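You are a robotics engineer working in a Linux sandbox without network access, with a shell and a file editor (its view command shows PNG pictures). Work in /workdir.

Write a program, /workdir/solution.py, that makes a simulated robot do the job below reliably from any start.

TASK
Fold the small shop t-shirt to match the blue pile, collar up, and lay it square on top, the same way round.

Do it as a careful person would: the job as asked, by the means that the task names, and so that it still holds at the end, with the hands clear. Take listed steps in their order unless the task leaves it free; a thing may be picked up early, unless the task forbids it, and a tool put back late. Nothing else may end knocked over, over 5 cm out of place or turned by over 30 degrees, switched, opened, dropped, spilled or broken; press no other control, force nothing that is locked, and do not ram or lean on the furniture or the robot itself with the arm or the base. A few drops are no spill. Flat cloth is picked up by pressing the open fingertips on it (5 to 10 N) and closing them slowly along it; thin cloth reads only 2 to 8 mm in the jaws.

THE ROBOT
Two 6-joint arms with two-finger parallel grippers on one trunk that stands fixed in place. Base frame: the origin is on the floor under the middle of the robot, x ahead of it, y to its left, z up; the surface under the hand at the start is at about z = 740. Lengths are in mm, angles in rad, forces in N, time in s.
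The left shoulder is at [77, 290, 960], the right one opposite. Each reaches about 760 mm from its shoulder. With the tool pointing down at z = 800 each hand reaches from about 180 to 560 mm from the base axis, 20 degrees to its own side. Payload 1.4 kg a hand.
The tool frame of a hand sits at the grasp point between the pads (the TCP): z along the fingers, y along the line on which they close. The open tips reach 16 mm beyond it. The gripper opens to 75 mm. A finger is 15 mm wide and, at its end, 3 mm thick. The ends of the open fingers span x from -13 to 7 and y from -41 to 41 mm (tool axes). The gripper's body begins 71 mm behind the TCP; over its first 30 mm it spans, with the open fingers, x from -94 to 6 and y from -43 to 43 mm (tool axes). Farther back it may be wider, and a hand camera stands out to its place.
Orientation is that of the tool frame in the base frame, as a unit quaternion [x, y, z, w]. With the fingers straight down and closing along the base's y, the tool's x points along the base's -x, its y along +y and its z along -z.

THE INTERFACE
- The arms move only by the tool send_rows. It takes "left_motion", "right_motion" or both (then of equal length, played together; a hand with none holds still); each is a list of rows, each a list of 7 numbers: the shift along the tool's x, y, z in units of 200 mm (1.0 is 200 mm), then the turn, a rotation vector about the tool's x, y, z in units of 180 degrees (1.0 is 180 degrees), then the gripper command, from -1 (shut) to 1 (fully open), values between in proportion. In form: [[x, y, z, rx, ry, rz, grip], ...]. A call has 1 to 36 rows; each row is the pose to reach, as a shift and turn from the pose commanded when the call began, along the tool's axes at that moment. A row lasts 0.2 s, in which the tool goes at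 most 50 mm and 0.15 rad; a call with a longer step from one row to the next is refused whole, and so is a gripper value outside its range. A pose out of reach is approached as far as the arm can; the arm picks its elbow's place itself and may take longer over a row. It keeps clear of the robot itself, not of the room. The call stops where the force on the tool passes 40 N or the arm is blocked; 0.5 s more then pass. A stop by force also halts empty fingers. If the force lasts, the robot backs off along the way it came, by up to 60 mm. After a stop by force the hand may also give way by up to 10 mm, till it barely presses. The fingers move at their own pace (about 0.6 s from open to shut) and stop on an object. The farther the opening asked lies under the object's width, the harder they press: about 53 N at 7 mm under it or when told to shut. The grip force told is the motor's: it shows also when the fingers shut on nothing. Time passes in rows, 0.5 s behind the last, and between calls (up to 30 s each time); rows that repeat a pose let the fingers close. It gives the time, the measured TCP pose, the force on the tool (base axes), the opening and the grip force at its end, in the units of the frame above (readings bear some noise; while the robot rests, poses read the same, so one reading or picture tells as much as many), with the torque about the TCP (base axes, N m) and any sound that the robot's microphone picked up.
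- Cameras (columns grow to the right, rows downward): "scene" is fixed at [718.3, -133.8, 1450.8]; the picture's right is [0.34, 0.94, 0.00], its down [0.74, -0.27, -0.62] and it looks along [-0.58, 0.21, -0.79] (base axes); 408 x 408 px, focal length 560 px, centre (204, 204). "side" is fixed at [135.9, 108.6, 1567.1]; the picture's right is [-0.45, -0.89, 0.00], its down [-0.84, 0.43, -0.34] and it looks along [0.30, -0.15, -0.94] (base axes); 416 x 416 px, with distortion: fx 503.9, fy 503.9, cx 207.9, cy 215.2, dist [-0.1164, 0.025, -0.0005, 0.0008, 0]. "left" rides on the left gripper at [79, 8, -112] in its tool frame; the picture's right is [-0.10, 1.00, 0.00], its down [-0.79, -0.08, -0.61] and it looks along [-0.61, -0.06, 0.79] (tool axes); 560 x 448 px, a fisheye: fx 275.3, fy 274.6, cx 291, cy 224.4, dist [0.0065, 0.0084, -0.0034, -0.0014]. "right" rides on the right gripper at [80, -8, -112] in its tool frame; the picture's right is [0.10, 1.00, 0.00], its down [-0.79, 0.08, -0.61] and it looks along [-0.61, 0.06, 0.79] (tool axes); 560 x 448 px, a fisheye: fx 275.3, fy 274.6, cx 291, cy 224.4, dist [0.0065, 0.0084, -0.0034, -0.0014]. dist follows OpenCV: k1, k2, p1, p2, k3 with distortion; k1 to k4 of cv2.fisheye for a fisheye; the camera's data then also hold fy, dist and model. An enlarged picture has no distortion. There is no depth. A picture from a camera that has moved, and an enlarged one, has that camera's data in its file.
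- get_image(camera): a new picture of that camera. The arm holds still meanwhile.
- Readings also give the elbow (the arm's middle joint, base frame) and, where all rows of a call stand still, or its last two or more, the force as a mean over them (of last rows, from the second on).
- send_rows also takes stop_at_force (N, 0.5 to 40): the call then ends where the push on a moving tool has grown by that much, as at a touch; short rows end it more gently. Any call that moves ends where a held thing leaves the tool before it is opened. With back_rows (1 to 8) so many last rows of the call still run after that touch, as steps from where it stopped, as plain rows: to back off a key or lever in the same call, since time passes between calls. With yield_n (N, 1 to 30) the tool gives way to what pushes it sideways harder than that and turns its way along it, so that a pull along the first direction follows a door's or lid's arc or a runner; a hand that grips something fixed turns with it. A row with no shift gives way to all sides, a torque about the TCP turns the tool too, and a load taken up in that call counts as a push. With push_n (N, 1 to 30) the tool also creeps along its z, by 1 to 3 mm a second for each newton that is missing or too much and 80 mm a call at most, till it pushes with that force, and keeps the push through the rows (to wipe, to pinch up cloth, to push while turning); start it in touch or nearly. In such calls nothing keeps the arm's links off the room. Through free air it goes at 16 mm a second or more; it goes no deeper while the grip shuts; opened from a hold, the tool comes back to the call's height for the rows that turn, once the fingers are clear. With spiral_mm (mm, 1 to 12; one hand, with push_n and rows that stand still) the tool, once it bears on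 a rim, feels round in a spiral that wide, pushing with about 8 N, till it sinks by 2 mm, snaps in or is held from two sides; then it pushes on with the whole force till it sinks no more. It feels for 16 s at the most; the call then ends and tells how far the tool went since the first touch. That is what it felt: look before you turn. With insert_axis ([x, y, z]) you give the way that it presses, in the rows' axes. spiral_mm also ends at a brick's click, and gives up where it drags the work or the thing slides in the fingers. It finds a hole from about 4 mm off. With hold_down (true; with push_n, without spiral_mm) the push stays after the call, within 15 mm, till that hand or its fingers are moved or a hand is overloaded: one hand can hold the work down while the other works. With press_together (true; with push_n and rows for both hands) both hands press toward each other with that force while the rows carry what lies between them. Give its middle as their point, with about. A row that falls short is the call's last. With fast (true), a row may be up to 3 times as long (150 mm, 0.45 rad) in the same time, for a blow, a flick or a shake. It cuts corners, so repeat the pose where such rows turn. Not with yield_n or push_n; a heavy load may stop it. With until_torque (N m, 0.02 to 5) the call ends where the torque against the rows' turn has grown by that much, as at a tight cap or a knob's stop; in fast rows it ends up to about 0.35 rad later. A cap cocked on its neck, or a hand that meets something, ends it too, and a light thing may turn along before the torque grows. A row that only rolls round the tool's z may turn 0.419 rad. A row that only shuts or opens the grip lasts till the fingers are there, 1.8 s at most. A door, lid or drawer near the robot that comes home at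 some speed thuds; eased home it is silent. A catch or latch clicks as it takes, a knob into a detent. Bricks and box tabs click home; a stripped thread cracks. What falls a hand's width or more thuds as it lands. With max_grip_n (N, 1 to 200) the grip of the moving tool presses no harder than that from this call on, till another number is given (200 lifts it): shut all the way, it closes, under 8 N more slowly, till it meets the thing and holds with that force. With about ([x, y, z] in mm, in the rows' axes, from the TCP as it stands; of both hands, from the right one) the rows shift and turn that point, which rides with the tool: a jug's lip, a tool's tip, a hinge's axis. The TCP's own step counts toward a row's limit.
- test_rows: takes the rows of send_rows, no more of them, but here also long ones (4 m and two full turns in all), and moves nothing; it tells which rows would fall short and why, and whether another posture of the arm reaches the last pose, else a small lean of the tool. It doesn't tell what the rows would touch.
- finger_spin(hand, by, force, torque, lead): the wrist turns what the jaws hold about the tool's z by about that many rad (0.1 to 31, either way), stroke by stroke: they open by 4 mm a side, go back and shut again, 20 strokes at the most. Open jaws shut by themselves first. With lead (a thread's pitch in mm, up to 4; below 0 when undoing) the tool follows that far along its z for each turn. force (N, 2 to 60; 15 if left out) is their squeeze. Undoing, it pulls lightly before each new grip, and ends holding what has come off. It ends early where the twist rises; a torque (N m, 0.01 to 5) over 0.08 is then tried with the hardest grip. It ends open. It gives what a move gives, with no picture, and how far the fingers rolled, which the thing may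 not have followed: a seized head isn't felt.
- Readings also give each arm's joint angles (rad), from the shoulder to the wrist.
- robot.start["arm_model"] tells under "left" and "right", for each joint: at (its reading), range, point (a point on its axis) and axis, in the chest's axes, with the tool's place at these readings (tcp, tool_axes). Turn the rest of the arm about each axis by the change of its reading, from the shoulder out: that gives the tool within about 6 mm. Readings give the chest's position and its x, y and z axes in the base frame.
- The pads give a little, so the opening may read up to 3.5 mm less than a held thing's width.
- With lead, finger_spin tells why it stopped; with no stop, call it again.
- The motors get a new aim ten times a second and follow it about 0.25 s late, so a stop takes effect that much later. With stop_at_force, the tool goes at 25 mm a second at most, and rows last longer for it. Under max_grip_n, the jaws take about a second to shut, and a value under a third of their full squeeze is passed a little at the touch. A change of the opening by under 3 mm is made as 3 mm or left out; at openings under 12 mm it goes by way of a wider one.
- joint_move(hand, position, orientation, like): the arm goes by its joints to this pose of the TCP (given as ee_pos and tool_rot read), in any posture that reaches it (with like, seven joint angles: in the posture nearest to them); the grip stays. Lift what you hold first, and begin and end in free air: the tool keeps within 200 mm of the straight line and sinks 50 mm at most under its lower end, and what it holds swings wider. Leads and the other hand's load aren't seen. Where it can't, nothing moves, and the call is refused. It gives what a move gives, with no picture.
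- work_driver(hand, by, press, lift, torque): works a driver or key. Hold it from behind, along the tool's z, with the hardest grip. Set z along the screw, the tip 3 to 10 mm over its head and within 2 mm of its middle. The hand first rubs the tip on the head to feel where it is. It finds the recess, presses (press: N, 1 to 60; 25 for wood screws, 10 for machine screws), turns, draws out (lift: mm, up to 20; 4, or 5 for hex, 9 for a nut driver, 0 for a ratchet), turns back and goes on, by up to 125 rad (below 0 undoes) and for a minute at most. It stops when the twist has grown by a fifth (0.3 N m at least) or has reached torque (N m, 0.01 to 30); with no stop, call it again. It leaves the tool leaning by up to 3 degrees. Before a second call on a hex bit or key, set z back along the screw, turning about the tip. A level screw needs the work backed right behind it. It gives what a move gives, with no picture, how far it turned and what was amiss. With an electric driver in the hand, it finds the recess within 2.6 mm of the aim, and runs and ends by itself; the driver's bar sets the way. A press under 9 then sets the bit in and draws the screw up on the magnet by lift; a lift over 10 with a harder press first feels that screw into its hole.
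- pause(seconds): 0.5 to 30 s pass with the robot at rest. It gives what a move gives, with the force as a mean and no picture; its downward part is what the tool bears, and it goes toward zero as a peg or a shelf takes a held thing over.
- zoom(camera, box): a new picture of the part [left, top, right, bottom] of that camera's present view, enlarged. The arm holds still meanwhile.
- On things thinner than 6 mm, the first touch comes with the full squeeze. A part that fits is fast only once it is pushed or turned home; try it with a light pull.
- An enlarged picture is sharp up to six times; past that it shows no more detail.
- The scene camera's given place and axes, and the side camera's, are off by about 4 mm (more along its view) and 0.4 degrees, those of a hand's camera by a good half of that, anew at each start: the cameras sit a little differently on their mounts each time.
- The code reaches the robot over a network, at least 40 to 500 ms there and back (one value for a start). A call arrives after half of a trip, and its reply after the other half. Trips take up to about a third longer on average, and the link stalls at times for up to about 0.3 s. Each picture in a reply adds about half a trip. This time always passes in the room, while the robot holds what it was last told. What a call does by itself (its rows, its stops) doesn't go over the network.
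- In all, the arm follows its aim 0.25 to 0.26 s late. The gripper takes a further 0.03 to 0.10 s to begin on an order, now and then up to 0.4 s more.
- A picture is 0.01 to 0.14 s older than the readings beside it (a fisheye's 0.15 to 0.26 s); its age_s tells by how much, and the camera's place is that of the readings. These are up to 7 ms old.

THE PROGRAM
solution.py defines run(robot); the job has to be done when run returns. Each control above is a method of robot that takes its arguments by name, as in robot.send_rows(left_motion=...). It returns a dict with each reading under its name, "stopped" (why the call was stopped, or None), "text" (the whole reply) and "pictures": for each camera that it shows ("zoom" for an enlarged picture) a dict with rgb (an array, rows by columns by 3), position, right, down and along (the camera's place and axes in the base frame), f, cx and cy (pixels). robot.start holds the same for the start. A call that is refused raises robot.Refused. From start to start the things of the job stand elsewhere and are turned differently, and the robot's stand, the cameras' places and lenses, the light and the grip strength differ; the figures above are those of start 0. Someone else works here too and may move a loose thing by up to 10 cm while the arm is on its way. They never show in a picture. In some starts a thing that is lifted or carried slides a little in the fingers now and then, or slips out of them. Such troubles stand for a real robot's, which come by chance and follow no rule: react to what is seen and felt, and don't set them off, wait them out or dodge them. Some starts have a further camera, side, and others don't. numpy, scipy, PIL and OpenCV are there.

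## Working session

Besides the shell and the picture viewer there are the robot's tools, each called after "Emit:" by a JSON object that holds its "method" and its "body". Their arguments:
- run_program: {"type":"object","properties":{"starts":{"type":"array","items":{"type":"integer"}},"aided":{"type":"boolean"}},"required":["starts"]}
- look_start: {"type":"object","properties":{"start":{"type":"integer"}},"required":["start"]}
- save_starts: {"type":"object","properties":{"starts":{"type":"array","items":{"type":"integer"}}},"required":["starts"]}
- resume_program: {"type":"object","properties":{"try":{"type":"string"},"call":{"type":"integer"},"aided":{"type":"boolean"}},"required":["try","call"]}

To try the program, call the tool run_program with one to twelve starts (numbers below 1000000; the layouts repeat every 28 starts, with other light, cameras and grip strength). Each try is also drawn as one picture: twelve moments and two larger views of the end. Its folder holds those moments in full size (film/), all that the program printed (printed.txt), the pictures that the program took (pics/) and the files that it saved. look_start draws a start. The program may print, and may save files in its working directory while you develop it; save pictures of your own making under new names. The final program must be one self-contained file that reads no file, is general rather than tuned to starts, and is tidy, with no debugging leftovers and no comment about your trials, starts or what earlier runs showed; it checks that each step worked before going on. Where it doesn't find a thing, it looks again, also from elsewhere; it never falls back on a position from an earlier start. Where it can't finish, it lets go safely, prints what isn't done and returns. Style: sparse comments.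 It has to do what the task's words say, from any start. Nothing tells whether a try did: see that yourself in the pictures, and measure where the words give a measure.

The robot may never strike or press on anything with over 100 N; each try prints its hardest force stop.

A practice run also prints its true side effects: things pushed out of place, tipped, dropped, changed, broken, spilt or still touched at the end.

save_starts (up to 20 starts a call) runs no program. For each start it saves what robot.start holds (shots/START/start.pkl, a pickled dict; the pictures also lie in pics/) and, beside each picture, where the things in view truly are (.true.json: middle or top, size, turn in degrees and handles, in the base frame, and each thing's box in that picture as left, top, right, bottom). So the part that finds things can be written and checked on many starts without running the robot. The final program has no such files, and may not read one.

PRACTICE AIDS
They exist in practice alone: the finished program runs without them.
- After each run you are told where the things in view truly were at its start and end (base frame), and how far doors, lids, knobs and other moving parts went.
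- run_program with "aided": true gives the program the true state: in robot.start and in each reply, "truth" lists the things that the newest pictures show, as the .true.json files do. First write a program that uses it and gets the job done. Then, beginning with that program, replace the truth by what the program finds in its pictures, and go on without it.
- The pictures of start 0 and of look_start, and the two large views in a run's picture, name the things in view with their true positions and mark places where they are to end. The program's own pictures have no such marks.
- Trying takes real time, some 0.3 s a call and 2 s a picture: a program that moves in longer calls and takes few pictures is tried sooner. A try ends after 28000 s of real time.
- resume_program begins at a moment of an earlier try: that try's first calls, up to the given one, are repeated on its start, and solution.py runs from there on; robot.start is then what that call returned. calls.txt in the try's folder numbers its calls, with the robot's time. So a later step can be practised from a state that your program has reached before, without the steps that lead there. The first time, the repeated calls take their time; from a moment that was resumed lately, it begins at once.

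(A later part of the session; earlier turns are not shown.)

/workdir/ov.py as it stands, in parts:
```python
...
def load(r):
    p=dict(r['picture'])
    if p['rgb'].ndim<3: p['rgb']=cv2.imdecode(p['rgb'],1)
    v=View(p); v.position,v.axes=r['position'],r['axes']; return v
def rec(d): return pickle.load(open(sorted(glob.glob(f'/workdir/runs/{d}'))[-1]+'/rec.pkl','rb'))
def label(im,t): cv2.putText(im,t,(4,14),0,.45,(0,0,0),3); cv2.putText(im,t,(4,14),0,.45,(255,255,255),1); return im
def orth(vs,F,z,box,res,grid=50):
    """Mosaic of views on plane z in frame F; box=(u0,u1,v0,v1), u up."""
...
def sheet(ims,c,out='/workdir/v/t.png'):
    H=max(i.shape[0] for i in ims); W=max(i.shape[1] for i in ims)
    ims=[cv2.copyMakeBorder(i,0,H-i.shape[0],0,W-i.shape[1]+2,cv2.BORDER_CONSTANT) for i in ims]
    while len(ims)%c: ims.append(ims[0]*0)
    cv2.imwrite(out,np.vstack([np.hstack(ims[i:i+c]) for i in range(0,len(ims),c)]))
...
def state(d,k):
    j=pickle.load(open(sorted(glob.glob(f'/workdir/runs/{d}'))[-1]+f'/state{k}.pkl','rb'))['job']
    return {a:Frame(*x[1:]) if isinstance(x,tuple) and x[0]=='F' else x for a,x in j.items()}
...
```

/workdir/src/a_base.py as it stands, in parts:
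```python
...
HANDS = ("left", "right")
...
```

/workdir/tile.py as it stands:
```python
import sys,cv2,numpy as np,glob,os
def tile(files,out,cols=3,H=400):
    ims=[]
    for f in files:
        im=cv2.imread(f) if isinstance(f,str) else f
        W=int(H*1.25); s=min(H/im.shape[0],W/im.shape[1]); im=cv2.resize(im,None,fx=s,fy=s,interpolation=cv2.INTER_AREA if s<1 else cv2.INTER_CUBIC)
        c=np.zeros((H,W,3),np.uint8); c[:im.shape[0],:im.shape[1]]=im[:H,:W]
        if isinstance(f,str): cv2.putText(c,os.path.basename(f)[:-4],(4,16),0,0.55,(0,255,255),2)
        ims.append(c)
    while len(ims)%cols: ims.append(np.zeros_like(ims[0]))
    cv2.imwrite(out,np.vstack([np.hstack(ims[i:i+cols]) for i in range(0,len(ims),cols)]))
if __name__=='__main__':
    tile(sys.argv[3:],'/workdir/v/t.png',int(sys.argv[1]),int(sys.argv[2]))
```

Emit:
{"method": "run_program", "body": {"starts": [420,421,422,423,425,427,428,434,435,438,439,442], "aided": true}}

```text
start 420: the program ran to its end; ended at 342 s after 208 calls; force stops 1, the hardest at 40 N; side effects: none; picture: runs/038_start420/film.png
truly, at the start (base frame, mm): small shop t-shirt middle [484.0, 32.0, 742.0], its own corners (two of the hem, then the upper outer ends) [[255.0, -188.0, 742.0], [200.0, 172.0, 743.0], [568.0, 322.0, 743.0], [651.0, -220.0, 743.0]], the middle of its top edge [705.0, 66.0, 742.0], 100% lying open; folded blue t-shirt middle [320.0, -361.0, 771.0], turned -67.0 degrees; folded blue t-shirt middle [328.0, -352.0, 750.0], turned -69.0 degrees
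truly, at the end (base frame, mm): small shop t-shirt middle [294.0, -372.0, 796.0], its own corners (two of the hem, then the upper outer ends) [[361.0, -297.0, 798.0], [362.0, -373.0, 790.0], [354.0, -471.0, 787.0], [325.0, -376.0, 791.0]], the middle of its top edge [364.0, -327.0, 783.0], 26% lying open; folded blue t-shirt middle [320.0, -361.0, 771.0], turned -67.0 degrees; folded blue t-shirt middle [328.0, -352.0, 750.0], turned -69.0 degrees; red pack middle [413.0, 820.0, 751.0], turned 0.0 degrees

start 421: the program ran to its end; ended at 318 s after 205 calls; force stops 0; side effects: none; picture: runs/038_start421/film.png
truly, at the start (base frame, mm): small shop t-shirt middle [505.0, -23.0, 742.0], its own corners (two of the hem, then the upper outer ends) [[236.0, -192.0, 742.0], [255.0, 172.0, 743.0], [646.0, 244.0, 743.0], [617.0, -304.0, 743.0]], the middle of its top edge [729.0, -35.0, 742.0], 100% lying open; folded blue t-shirt middle [424.0, -450.0, 771.0], turned -70.0 degrees; folded blue t-shirt middle [433.0, -438.0, 750.0], turned -73.0 degrees
truly, at the end (base frame, mm): small shop t-shirt middle [385.0, -4.0, 752.0], its own corners (two of the hem, then the upper outer ends) [[345.0, -92.0, 749.0], [297.0, -47.0, 749.0], [371.0, -10.0, 745.0], [455.0, -99.0, 742.0]], the middle of its top edge [305.0, -104.0, 742.0], 29% lying open; folded blue t-shirt middle [424.0, -450.0, 771.0], turned -70.0 degrees; folded blue t-shirt middle [433.0, -438.0, 750.0], turned -73.0 degrees
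failed turn the shirt round Missed('the fingers did not come to rest on the cloth')

start 422: the program ran to its end; ended at 284 s after 196 calls; force stops 0; side effects: none; picture: runs/038_start422/film.png
truly, at the start (base frame, mm): small shop t-shirt middle [491.0, 87.0, 742.0], its own corners (two of the hem, then the upper outer ends) [[321.0, -181.0, 742.0], [182.0, 156.0, 743.0], [503.0, 389.0, 743.0], [714.0, -118.0, 743.0]], the middle of its top edge [698.0, 172.0, 742.0], 100% lying open; folded blue t-shirt middle [336.0, -332.0, 771.0], turned -64.0 degrees; folded blue t-shirt middle [343.0, -324.0, 750.0], turned -67.0 degrees
truly, at the end (base frame, mm): small shop t-shirt middle [381.0, 68.0, 752.0], its own corners (two of the hem, then the upper outer ends) [[384.0, -30.0, 749.0], [334.0, -9.0, 749.0], [345.0, 16.0, 748.0], [330.0, 68.0, 753.0]], the middle of its top edge [357.0, -58.0, 742.0], 28% lying open; folded blue t-shirt middle [336.0, -332.0, 771.0], turned -64.0 degrees; folded blue t-shirt middle [343.0, -324.0, 750.0], turned -67.0 degrees
failed turn the shirt round Missed('the fingers did not come to rest on the cloth')

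start 423: the program ran to its end; ended at 146 s after 100 calls; force stops 0; side effects: none; picture: runs/038_start423/film.png
truly, at the start (base frame, mm): small shop t-shirt middle [555.0, 155.0, 742.0], its own corners (two of the hem, then the upper outer ends) [[289.0, -19.0, 742.0], [301.0, 346.0, 743.0], [691.0, 425.0, 743.0], [673.0, -124.0, 743.0]], the middle of its top edge [779.0, 148.0, 742.0], 100% lying open
truly, at the end (base frame, mm): small shop t-shirt middle [530.0, 44.0, 746.0], its own corners (two of the hem, then the upper outer ends) [[277.0, -4.0, 753.0], [318.0, 221.0, 742.0], [649.0, 274.0, 742.0], [638.0, 45.0, 752.0]], the middle of its top edge [734.0, -3.0, 742.0], 73% lying open; folded blue t-shirt middle [462.0, -398.0, 771.0], turned -114.0 degrees; folded blue t-shirt middle [472.0, -394.0, 750.0], turned -117.0 degrees
failed fold the left side in Missed('the shirt is not where it was')

start 425: the program ran to its end; ended at 351 s after 203 calls; force stops 0; side effects: none; picture: runs/038_start425/film.png
truly, at the start (base frame, mm): small shop t-shirt middle [461.0, 80.0, 742.0], its own corners (two of the hem, then the upper outer ends) [[216.0, -123.0, 742.0], [188.0, 241.0, 743.0], [566.0, 363.0, 743.0], [609.0, -184.0, 743.0]], the middle of its top edge [684.0, 97.0, 742.0], 100% lying open; folded blue t-shirt middle [370.0, -360.0, 771.0], turned -81.0 degrees; folded blue t-shirt middle [382.0, -348.0, 750.0], turned -84.0 degrees
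truly, at the end (base frame, mm): small shop t-shirt middle [352.0, -375.0, 795.0], its own corners (two of the hem, then the upper outer ends) [[441.0, -315.0, 793.0], [438.0, -410.0, 783.0], [368.0, -374.0, 786.0], [363.0, -373.0, 790.0]], the middle of its top edge [454.0, -347.0, 783.0], 27% lying open; folded blue t-shirt middle [370.0, -360.0, 771.0], turned -81.0 degrees; folded blue t-shirt middle [382.0, -348.0, 750.0], turned -84.0 degrees

start 427: the program ran to its end; ended at 398 s after 230 calls; force stops 0; side effects: none; picture: runs/038_start427/film.png
truly, at the start (base frame, mm): small shop t-shirt middle [520.0, 143.0, 742.0], its own corners (two of the hem, then the upper outer ends) [[287.0, -73.0, 742.0], [238.0, 289.0, 743.0], [608.0, 433.0, 743.0], [683.0, -111.0, 743.0]], the middle of its top edge [742.0, 174.0, 742.0], 100% lying open
truly, at the end (base frame, mm): small shop t-shirt middle [550.0, -406.0, 794.0], its own corners (two of the hem, then the upper outer ends) [[657.0, -354.0, 791.0], [650.0, -429.0, 787.0], [563.0, -517.0, 776.0], [580.0, -309.0, 791.0]], the middle of its top edge [662.0, -406.0, 783.0], 27% lying open

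start 428: the program ran to its end; ended at 347 s after 203 calls; force stops 0; side effects: none; picture: runs/038_start428/film.png
truly, at the start (base frame, mm): small shop t-shirt middle [479.0, -76.0, 742.0], its own corners (two of the hem, then the upper outer ends) [[306.0, -341.0, 742.0], [171.0, -3.0, 743.0], [495.0, 226.0, 743.0], [699.0, -283.0, 743.0]], the middle of its top edge [687.0, 8.0, 742.0], 100% lying open; folded blue t-shirt middle [442.0, -534.0, 771.0], turned -88.0 degrees; folded blue t-shirt middle [451.0, -528.0, 750.0], turned -90.0 degrees
truly, at the end (base frame, mm): small shop t-shirt middle [440.0, -557.0, 794.0], its own corners (two of the hem, then the upper outer ends) [[528.0, -524.0, 792.0], [519.0, -563.0, 798.0], [458.0, -575.0, 795.0], [474.0, -471.0, 790.0]], the middle of its top edge [551.0, -592.0, 783.0], 28% lying open; folded blue t-shirt middle [442.0, -534.0, 771.0], turned -88.0 degrees; folded blue t-shirt middle [451.0, -528.0, 750.0], turned -90.0 degrees; red pack middle [413.0, 720.0, 751.0], turned 0.0 degrees

start 434: the program ran to its end; ended at 313 s after 201 calls; force stops 0; side effects: none; picture: runs/038_start434/film.png
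truly, at the start (base frame, mm): small shop t-shirt middle [496.0, 24.0, 742.0], its own corners (two of the hem, then the upper outer ends) [[224.0, -139.0, 742.0], [250.0, 224.0, 743.0], [643.0, 288.0, 743.0], [603.0, -259.0, 743.0]], the middle of its top edge [719.0, 7.0, 742.0], 100% lying open; folded blue t-shirt middle [423.0, -467.0, 771.0], turned -61.0 degrees; folded blue t-shirt middle [430.0, -459.0, 750.0], turned -64.0 degrees
truly, at the end (base frame, mm): small shop t-shirt middle [366.0, 18.0, 751.0], its own corners (two of the hem, then the upper outer ends) [[335.0, -83.0, 749.0], [269.0, -26.0, 751.0], [274.0, 51.0, 753.0], [371.0, 0.0, 757.0]], the middle of its top edge [285.0, -77.0, 742.0], 31% lying open; folded blue t-shirt middle [423.0, -467.0, 771.0], turned -61.0 degrees; folded blue t-shirt middle [430.0, -459.0, 750.0], turned -64.0 degrees
failed turn the shirt round Missed('the fingers did not come to rest on the cloth')

start 435: the program ran to its end; ended at 126 s after 97 calls; force stops 0; side effects: none; picture: runs/038_start435/film.png
truly, at the start (base frame, mm): small shop t-shirt middle [480.0, 123.0, 742.0], its own corners (two of the hem, then the upper outer ends) [[205.0, -36.0, 742.0], [237.0, 328.0, 743.0], [630.0, 386.0, 743.0], [583.0, -161.0, 743.0]], the middle of its top edge [703.0, 104.0, 742.0], 100% lying open; folded blue t-shirt middle [416.0, -400.0, 771.0], turned -114.0 degrees; folded blue t-shirt middle [426.0, -396.0, 750.0], turned -116.0 degrees
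truly, at the end (base frame, mm): small shop t-shirt middle [464.0, 56.0, 745.0], its own corners (two of the hem, then the upper outer ends) [[203.0, 8.0, 752.0], [257.0, 244.0, 742.0], [591.0, 278.0, 742.0], [585.0, 59.0, 756.0]], the middle of its top edge [666.0, -2.0, 742.0], 74% lying open; folded blue t-shirt middle [416.0, -400.0, 771.0], turned -114.0 degrees; folded blue t-shirt middle [426.0, -396.0, 750.0], turned -116.0 degrees
failed fold the left side in Missed('the shirt is not where it was')

start 438: the program ran to its end; ended at 418 s after 237 calls; force stops 1, the hardest at 47 N; side effects: none; picture: runs/038_start438/film.png
truly, at the start (base frame, mm): small shop t-shirt middle [459.0, 114.0, 742.0], its own corners (two of the hem, then the upper outer ends) [[189.0, -53.0, 742.0], [211.0, 311.0, 743.0], [602.0, 380.0, 743.0], [569.0, -168.0, 743.0]], the middle of its top edge [682.0, 100.0, 742.0], 100% lying open; folded blue t-shirt middle [316.0, -448.0, 771.0], turned -77.0 degrees; folded blue t-shirt middle [327.0, -435.0, 750.0], turned -80.0 degrees
truly, at the end (base frame, mm): small shop t-shirt middle [296.0, -431.0, 793.0], its own corners (two of the hem, then the upper outer ends) [[372.0, -386.0, 790.0], [387.0, -478.0, 793.0], [336.0, -529.0, 790.0], [301.0, -356.0, 791.0]], the middle of its top edge [410.0, -359.0, 787.0], 31% lying open; folded blue t-shirt middle [316.0, -448.0, 771.0], turned -77.0 degrees; folded blue t-shirt middle [327.0, -435.0, 750.0], turned -80.0 degrees

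start 439: the program ran to its end; ended at 371 s after 218 calls; force stops 0; side effects: none; picture: runs/038_start439/film.png
truly, at the start (base frame, mm): small shop t-shirt middle [547.0, 82.0, 742.0], its own corners (two of the hem, then the upper outer ends) [[301.0, -119.0, 742.0], [275.0, 245.0, 743.0], [653.0, 365.0, 743.0], [694.0, -183.0, 743.0]], the middle of its top edge [770.0, 98.0, 742.0], 100% lying open
truly, at the end (base frame, mm): small shop t-shirt middle [540.0, -432.0, 794.0], its own corners (two of the hem, then the upper outer ends) [[629.0, -433.0, 791.0], [571.0, -515.0, 792.0], [549.0, -465.0, 786.0], [571.0, -446.0, 786.0]], the middle of its top edge [655.0, -472.0, 771.0], 29% lying open; folded blue t-shirt middle [534.0, -435.0, 771.0], turned -108.0 degrees

start 442: the program ran to its end; ended at 391 s after 203 calls; force stops 0; side effects: none; picture: runs/038_start442/film.png
truly, at the start (base frame, mm): small shop t-shirt middle [483.0, -17.0, 742.0], its own corners (two of the hem, then the upper outer ends) [[321.0, -290.0, 742.0], [172.0, 43.0, 743.0], [487.0, 285.0, 743.0], [711.0, -216.0, 743.0]], the middle of its top edge [688.0, 74.0, 742.0], 100% lying open; folded blue t-shirt middle [314.0, -455.0, 771.0], turned -109.0 degrees; folded blue t-shirt middle [324.0, -453.0, 750.0], turned -112.0 degrees
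truly, at the end (base frame, mm): small shop t-shirt middle [306.0, -459.0, 794.0], its own corners (two of the hem, then the upper outer ends) [[398.0, -471.0, 793.0], [363.0, -526.0, 795.0], [270.0, -573.0, 799.0], [370.0, -419.0, 789.0]], the middle of its top edge [421.0, -502.0, 783.0], 29% lying open; folded blue t-shirt middle [312.0, -459.0, 771.0], turned -110.0 degrees; folded blue t-shirt middle [324.0, -453.0, 750.0], turned -112.0 degrees
```

```bash
cd /workdir; grep -E "FINAL|!!" runs/038_*/log.txt | cut -c15-200;  for d in runs/038_*; do echo "$(basename $d) $(head -1 $d/log.txt) $(grep '   truth' $d/log.txt | awk '{printf "%s ",$2}') | $(grep -E '^   true' $d/log.txt | head -1|cut -d' ' -f6-) $(grep 'packet pic' $d/log.txt | head -1 | cut -d' ' -f6-)"; done; sed -n '/== 9/,$p' runs/038_start421/log.txt | cut -c1-160 | head -24; sed -n '/== 3/,$p' runs/038_start435/log.txt | cut -c1-160 | head -24; python3 st.py 038 packet 420 421 422 425 427 428 434 438 439 442
```

```text
420/log.txt:  !! 192 stopped in row 2 (right hand): the force on the tool passed its limit at 40 N (the readings are from after the stop); the commanded pose is now the measured one
420/log.txt:   FINAL pile (320,-361)@23.0 off [-28.   6.] turn -1 u -138..86 v -99..109 true (292,-366)@22.2 size 188x209 neck [82.  9.] hem [ 91.  38.  63. -33.] z 796 top 825
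425/log.txt:  !! 100 stopped in row 5 (right hand): the held thing left the tool; the commanded pose is now the measured one
425/log.txt:   FINAL pile (370,-360)@9.0 off [-15.  -2.] turn 5 u -127..95 v -110..108 true (355,-364)@13.8 size 214x199 neck [100.  -7.] hem [ 95.  28.  69. -64.] z 795 top 824
427/log.txt:   FINAL pile (554,-400)@8.0 off [-7. -0.] turn -6 u -119..112 v -121..109 true (547,-401)@1.7 size 208x209 neck [115.  -8.] hem [111.  44. 102. -31.] z 794 top 821
428/log.txt:   FINAL pile (442,-534)@2.0 off [ -2. -23.] turn -11 u -122..126 v -141..100 true (440,-558)@-9.2 size 212x204 neck [115. -16.] hem [81. 47. 78.  7.] z 794 top 818
438/log.txt:  !! 221 stopped in row 4 (right hand): the force on the tool passed its limit at 47 N (the readings are from after the stop); the commanded pose is now the measured one
438/log.txt:   FINAL pile (316,-448)@13.0 off [-19.  24.] turn -2 u -121..94 v -102..142 true (292,-429)@10.6 size 195x224 neck [129.  47.] hem [ 87.  27.  85. -66.] z 793 top 824
439/log.txt:   FINAL pile (534,-435)@-18.0 off [21.  7.] turn -3 u -92..134 v -106..122 true (556,-435)@-21.4 size 207x216 neck [106.   2.] hem [ 68.  28.  43. -69.] z 794 top 818
442/log.txt:   FINAL pile (312,-459)@-20.0 off [-5. 13.] turn -3 u -125..114 v -104..120 true (312,-444)@-22.9 size 216x209 neck [123. -10.] hem [ 90.   9.  79. -55.] z 794 top 820
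038_start420 fold 0 stack 0 764.0 764.0 770.0  | size 196x200 neck [ 60. -11.] hem [ 89.  25.  84. -33.] z 755 top 799 [217.5 214. ]
038_start421 fold 1 stack 1 766.0 766.0 770.0  | size 227x210 neck [125.  -0.] hem [ 90.  28.  90. -39.] z 753 top 778 [242.9 219.5]
038_start422 fold 2 stack 2 772.0 772.0 769.0  | size 223x205 neck [120.  14.] hem [ 82.  32.  87. -20.] z 752 top 773 [245.6 217.2]
038_start423 fold 0 stack 3 776.0  |  
038_start425 fold 1 stack 0 768.0 768.0 767.0  | size 220x199 neck [114.   5.] hem [ 95.  32.  87. -49.] z 753 top 786 [242.1 217.6]
038_start427 fold 2 stack 1 773.0 773.0 773.0  | size 219x200 neck [114.   8.] hem [102.  35. 102. -29.] z 753 top 787 [233.7 207.9]
038_start428 fold 0 stack 2 768.0 768.0 769.0  | size 210x192 neck [73. -8.] hem [85. 15. 86. -9.] z 755 top 804 [219.7 206. ]
038_start434 fold 1 stack 3 764.0 764.0 765.0  | size 222x221 neck [125.   2.] hem [ 97.  41. 100. -46.] z 752 top 774 [239.6 226. ]
038_start435 fold 2 stack 0 771.0  |  
038_start438 fold 0 stack 1 771.0 771.0 767.0  | size 228x203 neck [121.   5.] hem [ 74.  27.  81. -28.] z 754 top 783 [243.5 212.5]
038_start439 fold 1 stack 2 772.0 772.0 769.0  | size 235x205 neck [126.   2.] hem [ 78.  29.  83. -44.] z 752 top 775 [249.  217.2]
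038_start442 fold 2 stack 3 763.0 763.0 769.0  | size 220x206 neck [120.  -4.] hem [ 80.  14.  78. -24.] z 755 top 794 [238.6 209.5]
== 9 turn the shirt round
  search (366,-12)@179.3 0.85
  packet pic45 (362,-8)@180.3 [242.9 219.5]
   true (374,-9)@179.7 size 227x210 neck [125.  -0.] hem [ 90.  28.  90. -39.] z 753 top 778
  press  #136 t=218/887 l tip=[416.  67. 746.] err=[  4.  -3. -22.] cmd=[ -4.   3. -22.] rerr=[-1. -1.  0.] F=[-2. -0.  6.] w=0.0
  press  #136 t=218/887 r tip=[317. -83. 750.] err=[  4.   4. -18.] cmd=[ -7.   0. -10.] rerr=[ 1. -1.  0.] F=[-0. -2.  8.] w=0.0
  >> 141 ["left hand out of reach, approached as far as the arm can: row 3 (row 3: the arm would meet the robot's body; short by 4.0 mm and 0.035 rad)"]
  slide [(array([319.,  74.]), array([12.,  8.])), (array([424., -91.]), array([-3., -8.]))]
  search (366,-12)@233.2 0.85
  packet pic49 (365,-12)@234.1 [230.1 222.5]
   true (380,-10)@-124.2 size 222x206 neck [119.  -4.] hem [ 90.  20.  80. -48.] z 752 top 779
  press the fingers did not come to rest on the cloth #158 t=250/1074 l tip=[382.  68. 742.] err=[-29.  10. -26.] cmd=[ 55. -14.  -1.] rerr=[1. 6. 1.] F=[ 3.  1
  press the fingers did not come to rest on the cloth #158 t=250/1074 r tip=[323. -80. 741.] err=[  4.   1. -27.] cmd=[-14.   4.  -9.] rerr=[ 2. -1.  1.] F=[-6.
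  CLEAR
  search (372,-12)@234.1 0.86
  packet pic53 (368,-11)@233.6 [237.6 220.2]
   true (382,-8)@-125.2 size 223x204 neck [125.  -3.] hem [ 93.  20.  85. -47.] z 752 top 779
  press the fingers did not come to rest on the cloth #176 t=278/1190 l tip=[391.  72. 742.] err=[-24.  10. -26.] cmd=[ 50. -13.  -2.] rerr=[1. 5. 1.] F=[ 2.  1
  press the fingers did not come to rest on the cloth #176 t=278/1190 r tip=[325. -80. 740.] err=[  5.   3. -28.] cmd=[-12.   2.  -9.] rerr=[2. 0. 1.] F=[-5. -7
  CLEAR
  search (372,-12)@233.6 0.85
  packet pic57 (369,-9)@233.4 [240.8 218.3]
   true (383,-2)@-127.7 size 215x211 neck [129.   4.] hem [ 97.  27.  90. -40.] z 752 top 784
  press the fingers did not come to rest on the cloth #194 t=306/1310 l tip=[386.  77. 741.] err=[-32.  12. -27.] cmd=[ 58. -15.   0.] rerr=[1. 7. 1.] F=[ 1.  1
== 3 fold the right sleeve in
  agree 0.91
  refit pic18 [ 347 -249] [ 507. -231.] -> [-1. -1.] 2.8 []
  press  #54 t=68/176 r tip=[ 505. -233.  737.] err=[  3.  -1. -23.] cmd=[ -5.  -1. -23.] rerr=[-0. -1.  0.] F=[-2. -1.  6.] w=37.1
  close True #55 t=72/203 r tip=[ 508. -228.  738.] err=[  6.   4. -22.] cmd=[ -7.  -6. -23.] rerr=[ 1. -1.  0.] F=[-3. -1.  8.] w=2.2
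  carry #56 t=78/245 r tip=[584.  40. 758.] err=[ 0. -4. 12.] cmd=[ -0.   4. -12.] rerr=[ 1.  1. -1.] F=[2. 1. 2.] w=2.2
  search (185,54)@-5.4 0.82
-- 3 call 63 t=84/273 pics 22 shirt (181,64)@-8.0 packet None pile (412,-396)@-24.0
   truth 771.0 [ 30. -52.  50. 189. 376. 269. 401.  51. 490.   2.]
== 4 fold the left side in
  agree 0.31
  refit pic23 [ 25 168] [229. 227.] -> the shirt is not where it was
  CLEAR
  search (182,66)@-8.0 0.84
  agree 0.35
  refit pic28 [ 25 168] [231. 231.] -> the shirt is not where it was
  CLEAR
  search (182,68)@-8.5 0.84
  agree 0.28
  refit pic33 [ 25 168] [229. 229.] -> the shirt is not where it was
FAILED  in flip
    a, b = self.refit([H.view(hand)], self.outline, S, spot, 120)[0](*spot), S(*target)
           ~~~~~~~~~~^^^^^^^^^^^^^^^^^^^^^^^^^^^^^^^^^^^^^^^^^^^^
  File "solution.py", line 985, in new
```

View /workdir/v/t.png

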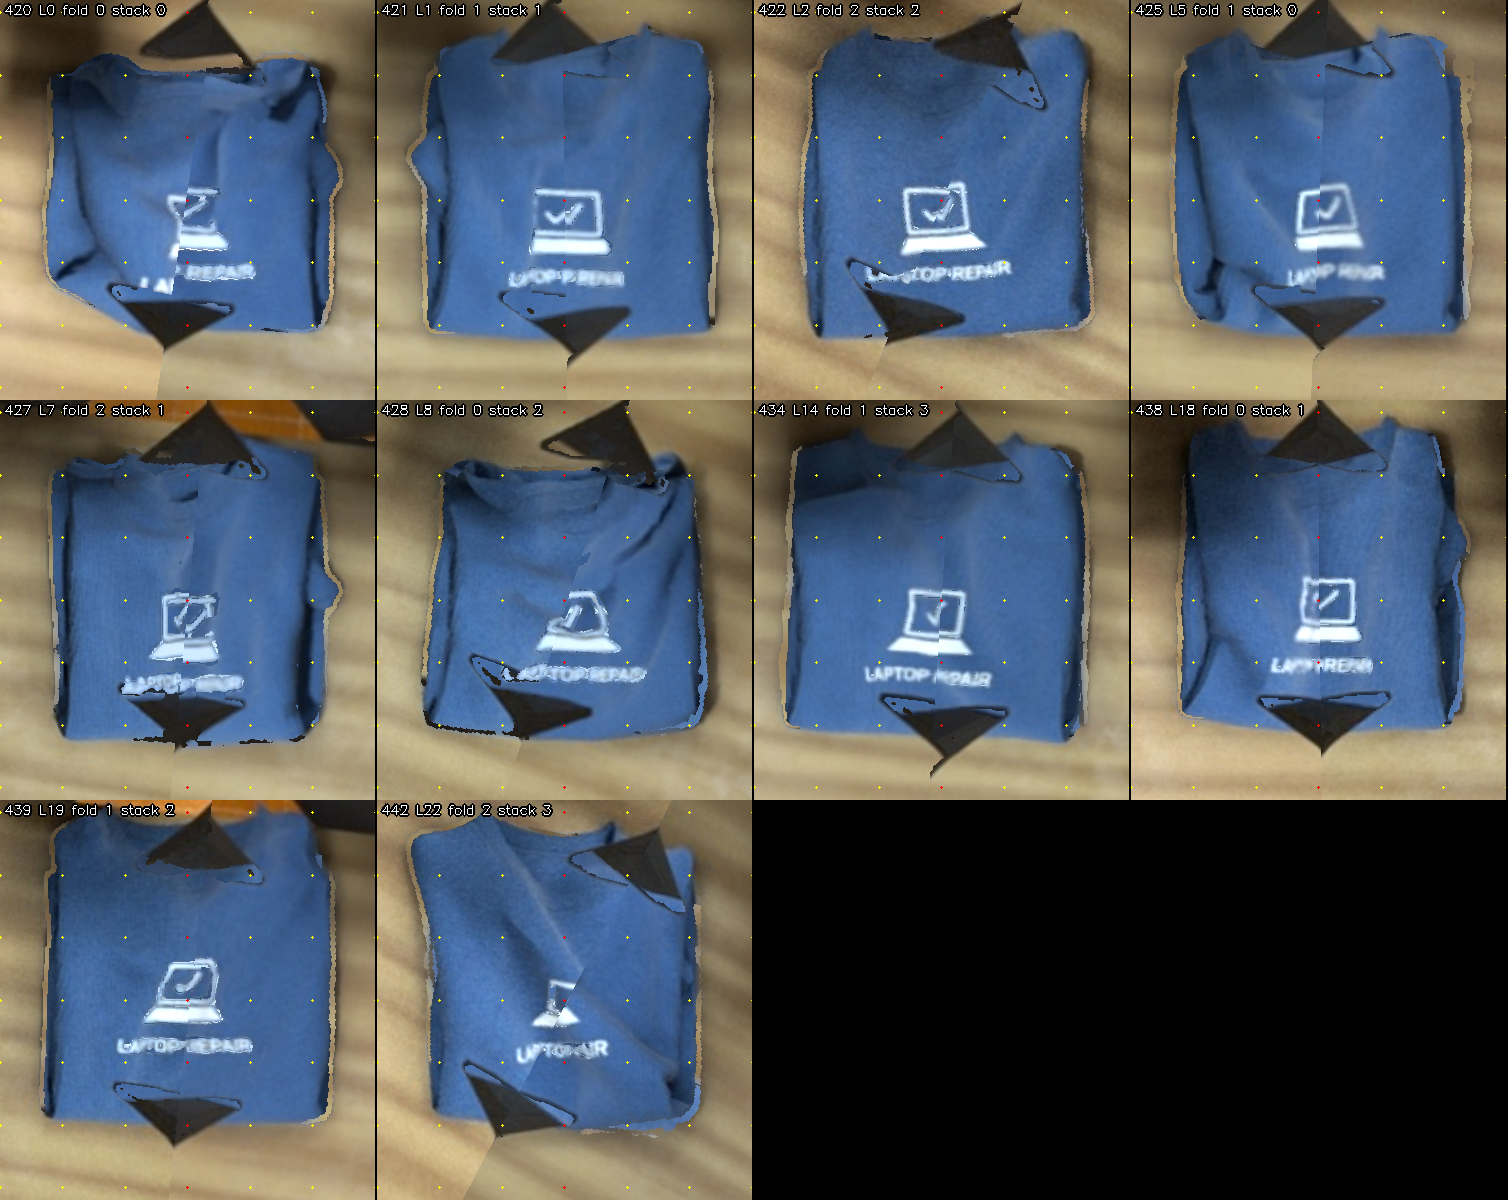

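```bash
cd /workdir; grep -h "out of reach" runs/*/log.txt | sed -E 's/^ *>> [0-9]+ //' | cut -c1-260 | tail -12; for n in 423 435 427 439; do sed -n '/== 1 /,/-- 1 /p' runs/038_start$n/log.txt | cut -c1-140| grep -E "slide|-- 1|press"; grep -- "-- 0" runs/038_start$n/log.txt | cut -c1-100; done; python3 - <<'E'
from ov import *
ims=[]
for d in ('038_start423','038_start435','038_start427','038_start439'):
    R=rec(d)
    for k in (1,3):
        a=[r for r in R if r['tag']==str(k)][-4:]
        a=[r for r in a if r['cam'] in HANDS][-2:]
        ims.append(label(orth([load(r) for r in a],state(d,k)['shirt'],744,(-30,530,-310,310),1.5),d+f' {k}'))
sheet(ims[::2]+ims[1::2],4)
E
```

```text
left hand out of reach, approached as far as the arm can: row 6 (row 6: the arm can't take that pose from this posture; short by 20.0 mm and 0.0 rad)
right hand out of reach, approached as far as the arm can: row 6 (row 6: joint 6 at its end (1 is at the shoulder); short by 0.0 mm and 0.087 rad)
right hand out of reach, approached as far as the arm can: row 1 (row 1: joint 6 at its end (1 is at the shoulder); short by 0.0 mm and 0.105 rad)
['left hand out of reach, approached as far as the arm can: row 15 (row 15: the arm would meet the other arm; short by 12.0 mm and 0.0 rad)']
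['left hand out of reach, approached as far as the arm can: row 3 (row 3: the arm would meet the other arm; short by 7.0 mm and 0.087 rad)', 'right hand out of reach, approached as far as the arm can: row 3 (row 3: the arm would meet the other arm; short by 5.
['right hand out of reach, approached as far as the arm can: row 1 (row 1: the arm would meet the other arm; short by 15.0 mm and 0.0 rad)']
["left hand out of reach, approached as far as the arm can: row 4 (row 4: the arm would meet the robot's body; short by 7.0 mm and 0.052 rad)"]
["left hand out of reach, approached as far as the arm can: row 3 (row 3: the arm would meet the robot's body; short by 4.0 mm and 0.035 rad)"]
["left hand out of reach, approached as far as the arm can: row 4 (row 4: the arm would meet the robot's body; short by 7.0 mm and 0.052 rad)"]
["left hand out of reach, approached as far as the arm can: row 1 (row 1: the arm would meet the robot's body; short by 5.0 mm and 0.035 rad)"]
["right hand out of reach, approached as far as the arm can: row 2 (row 2: the arm would meet the robot's body; short by 5.0 mm and 0.0 rad)"]
  press  #24 t=32/47 r tip=[535.  34. 746.] err=[  6.   2. -14.] cmd=[ -6.  -2. -26.] rerr=[ 0. -2.  0.] F=[-3. -2.  5.] w=50.2
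  slide [(array([ 509., -118.]), array([-1., -3.]))]
-- 1 call 35 t=44/117 pics 16 shirt (260,25)@-1.5 packet None pile (452,-396)@-24.0
-- 0 call 16 t=18/22 pics 12 shirt (291,164)@-1.9 packet None pile (452,-396)@-24.0
  press  #24 t=27/32 r tip=[462.   3. 741.] err=[  7.   3. -19.] cmd=[ -7.  -3. -19.] rerr=[ 1. -2.  0.] F=[1. 1. 5.] w=50.0
  slide [(array([ 435., -109.]), array([-1., -2.]))]
-- 1 call 34 t=38/77 pics 16 shirt (205,71)@-9.4 packet None pile (412,-396)@-24.0
-- 0 call 16 t=16/19 pics 12 shirt (224,147)@-5.3 packet None pile (412,-396)@-24.0
  press  #25 t=37/56 r tip=[499.  21. 743.] err=[  7.   2. -17.] cmd=[ -7.  -2. -22.] rerr=[ 1. -1.  0.] F=[-1. -2.  5.] w=50.3
  slide [(array([ 471., -111.]), array([-7., -7.]))]
-- 1 call 35 t=49/114 pics 16 shirt (240,6)@2.6 packet None pile (540,-396)@0.0
-- 0 call 16 t=19/24 pics 12 shirt (258,109)@7.7 packet None pile (540,-396)@0.0
  press  #24 t=32/48 r tip=[515. -34. 748.] err=[  7.   4. -12.] cmd=[ -7.  -4. -23.] rerr=[ 1. -2.  0.] F=[4. 1. 6.] w=50.0
  slide [(array([ 488., -118.]), array([-1., -4.]))]
-- 1 call 33 t=42/95 pics 16 shirt (275,7)@-0.8 packet None pile (524,-428)@-24.0
-- 0 call 16 t=18/24 pics 12 shirt (284,65)@4.1 packet None pile (524,-428)@-24.0
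```

View /workdir/v/t.png

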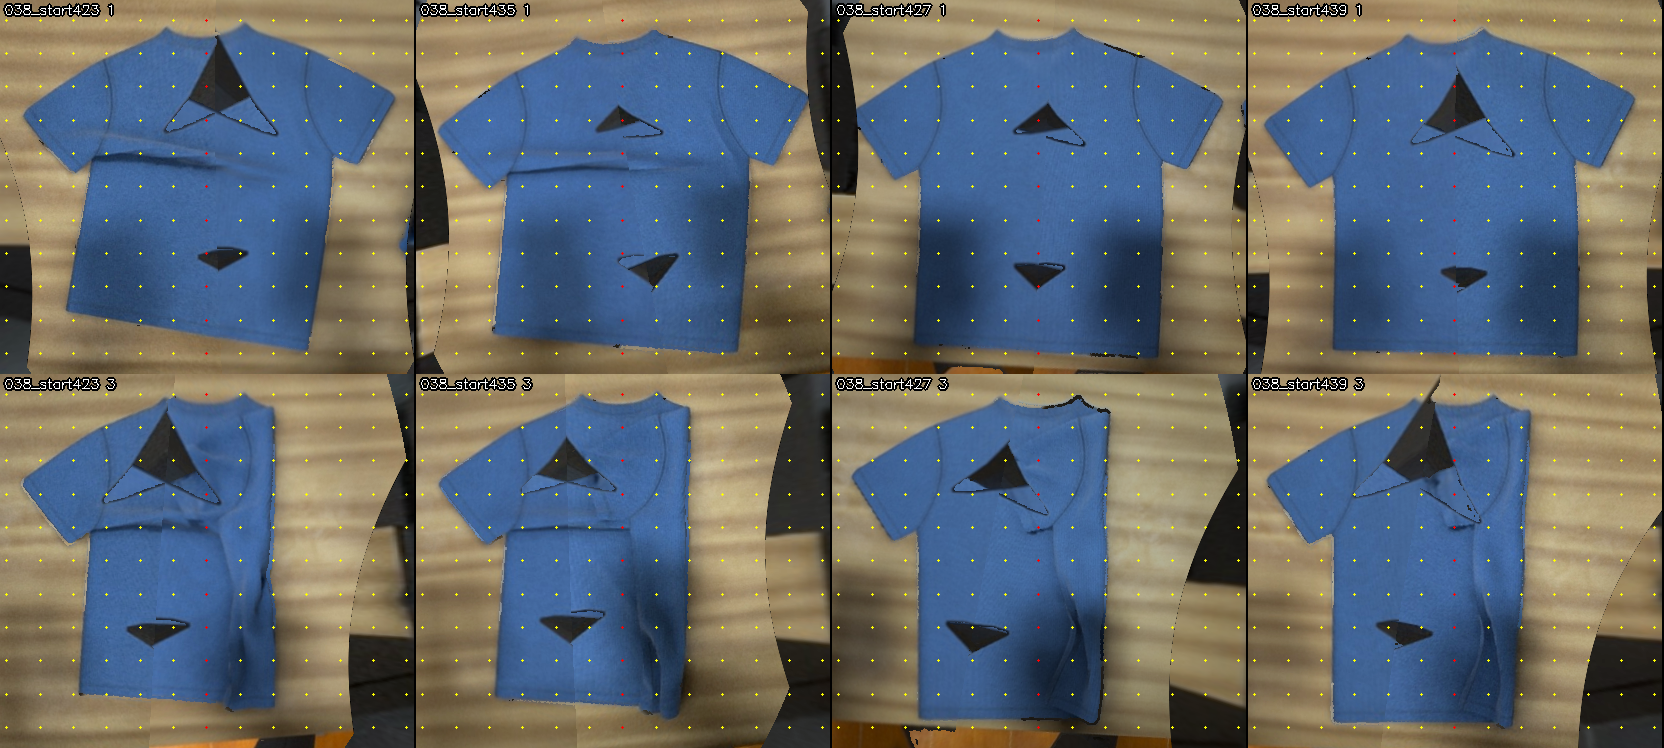

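```bash
cd /workdir; ls; wc -l src/*.py; cat build.py
```

```text
base.txt
beam.py
build.py
cal1.pkl
cal1.py
cal2.py
cam.py
dry.py
dryall.sh
e1.py
e2.py
e3.py
kin.py
layouts.pkl
lib0.py
mont.py
o1.py
ov.py
pics
runs
shots
solution.py
src
src_old
src_v1
src_v2
st.py
start0
stiff.py
survey.py
t1.py
tcal.py
tile.py
tl.py
tp.py
tp2.py
tpl.py
v
  175 src/a_base.py
  266 src/b_view.py
  148 src/c_hands.py
  364 src/d_job.py
   92 src/dbg.py
   17 src/e10.py
   12 src/e11.py
   16 src/e12.py
   23 src/e13.py
   26 src/e14.py
   29 src/e15.py
   26 src/e16.py
   32 src/e17.py
   23 src/e18.py
   40 src/e4.py
   15 src/e5.py
   14 src/e6.py
   27 src/e7.py
   34 src/e8.py
   39 src/e9.py
    9 src/f1.py
   20 src/g1.py
   83 src/x_common.py
 1530 total
import sys
# usage: build.py part part ...
open('solution.py','w').write(''.join(open(f'src/{f}.py').read() for f in ['a_base','b_view','c_hands','d_job','dbg']+sys.argv[1:]))
```

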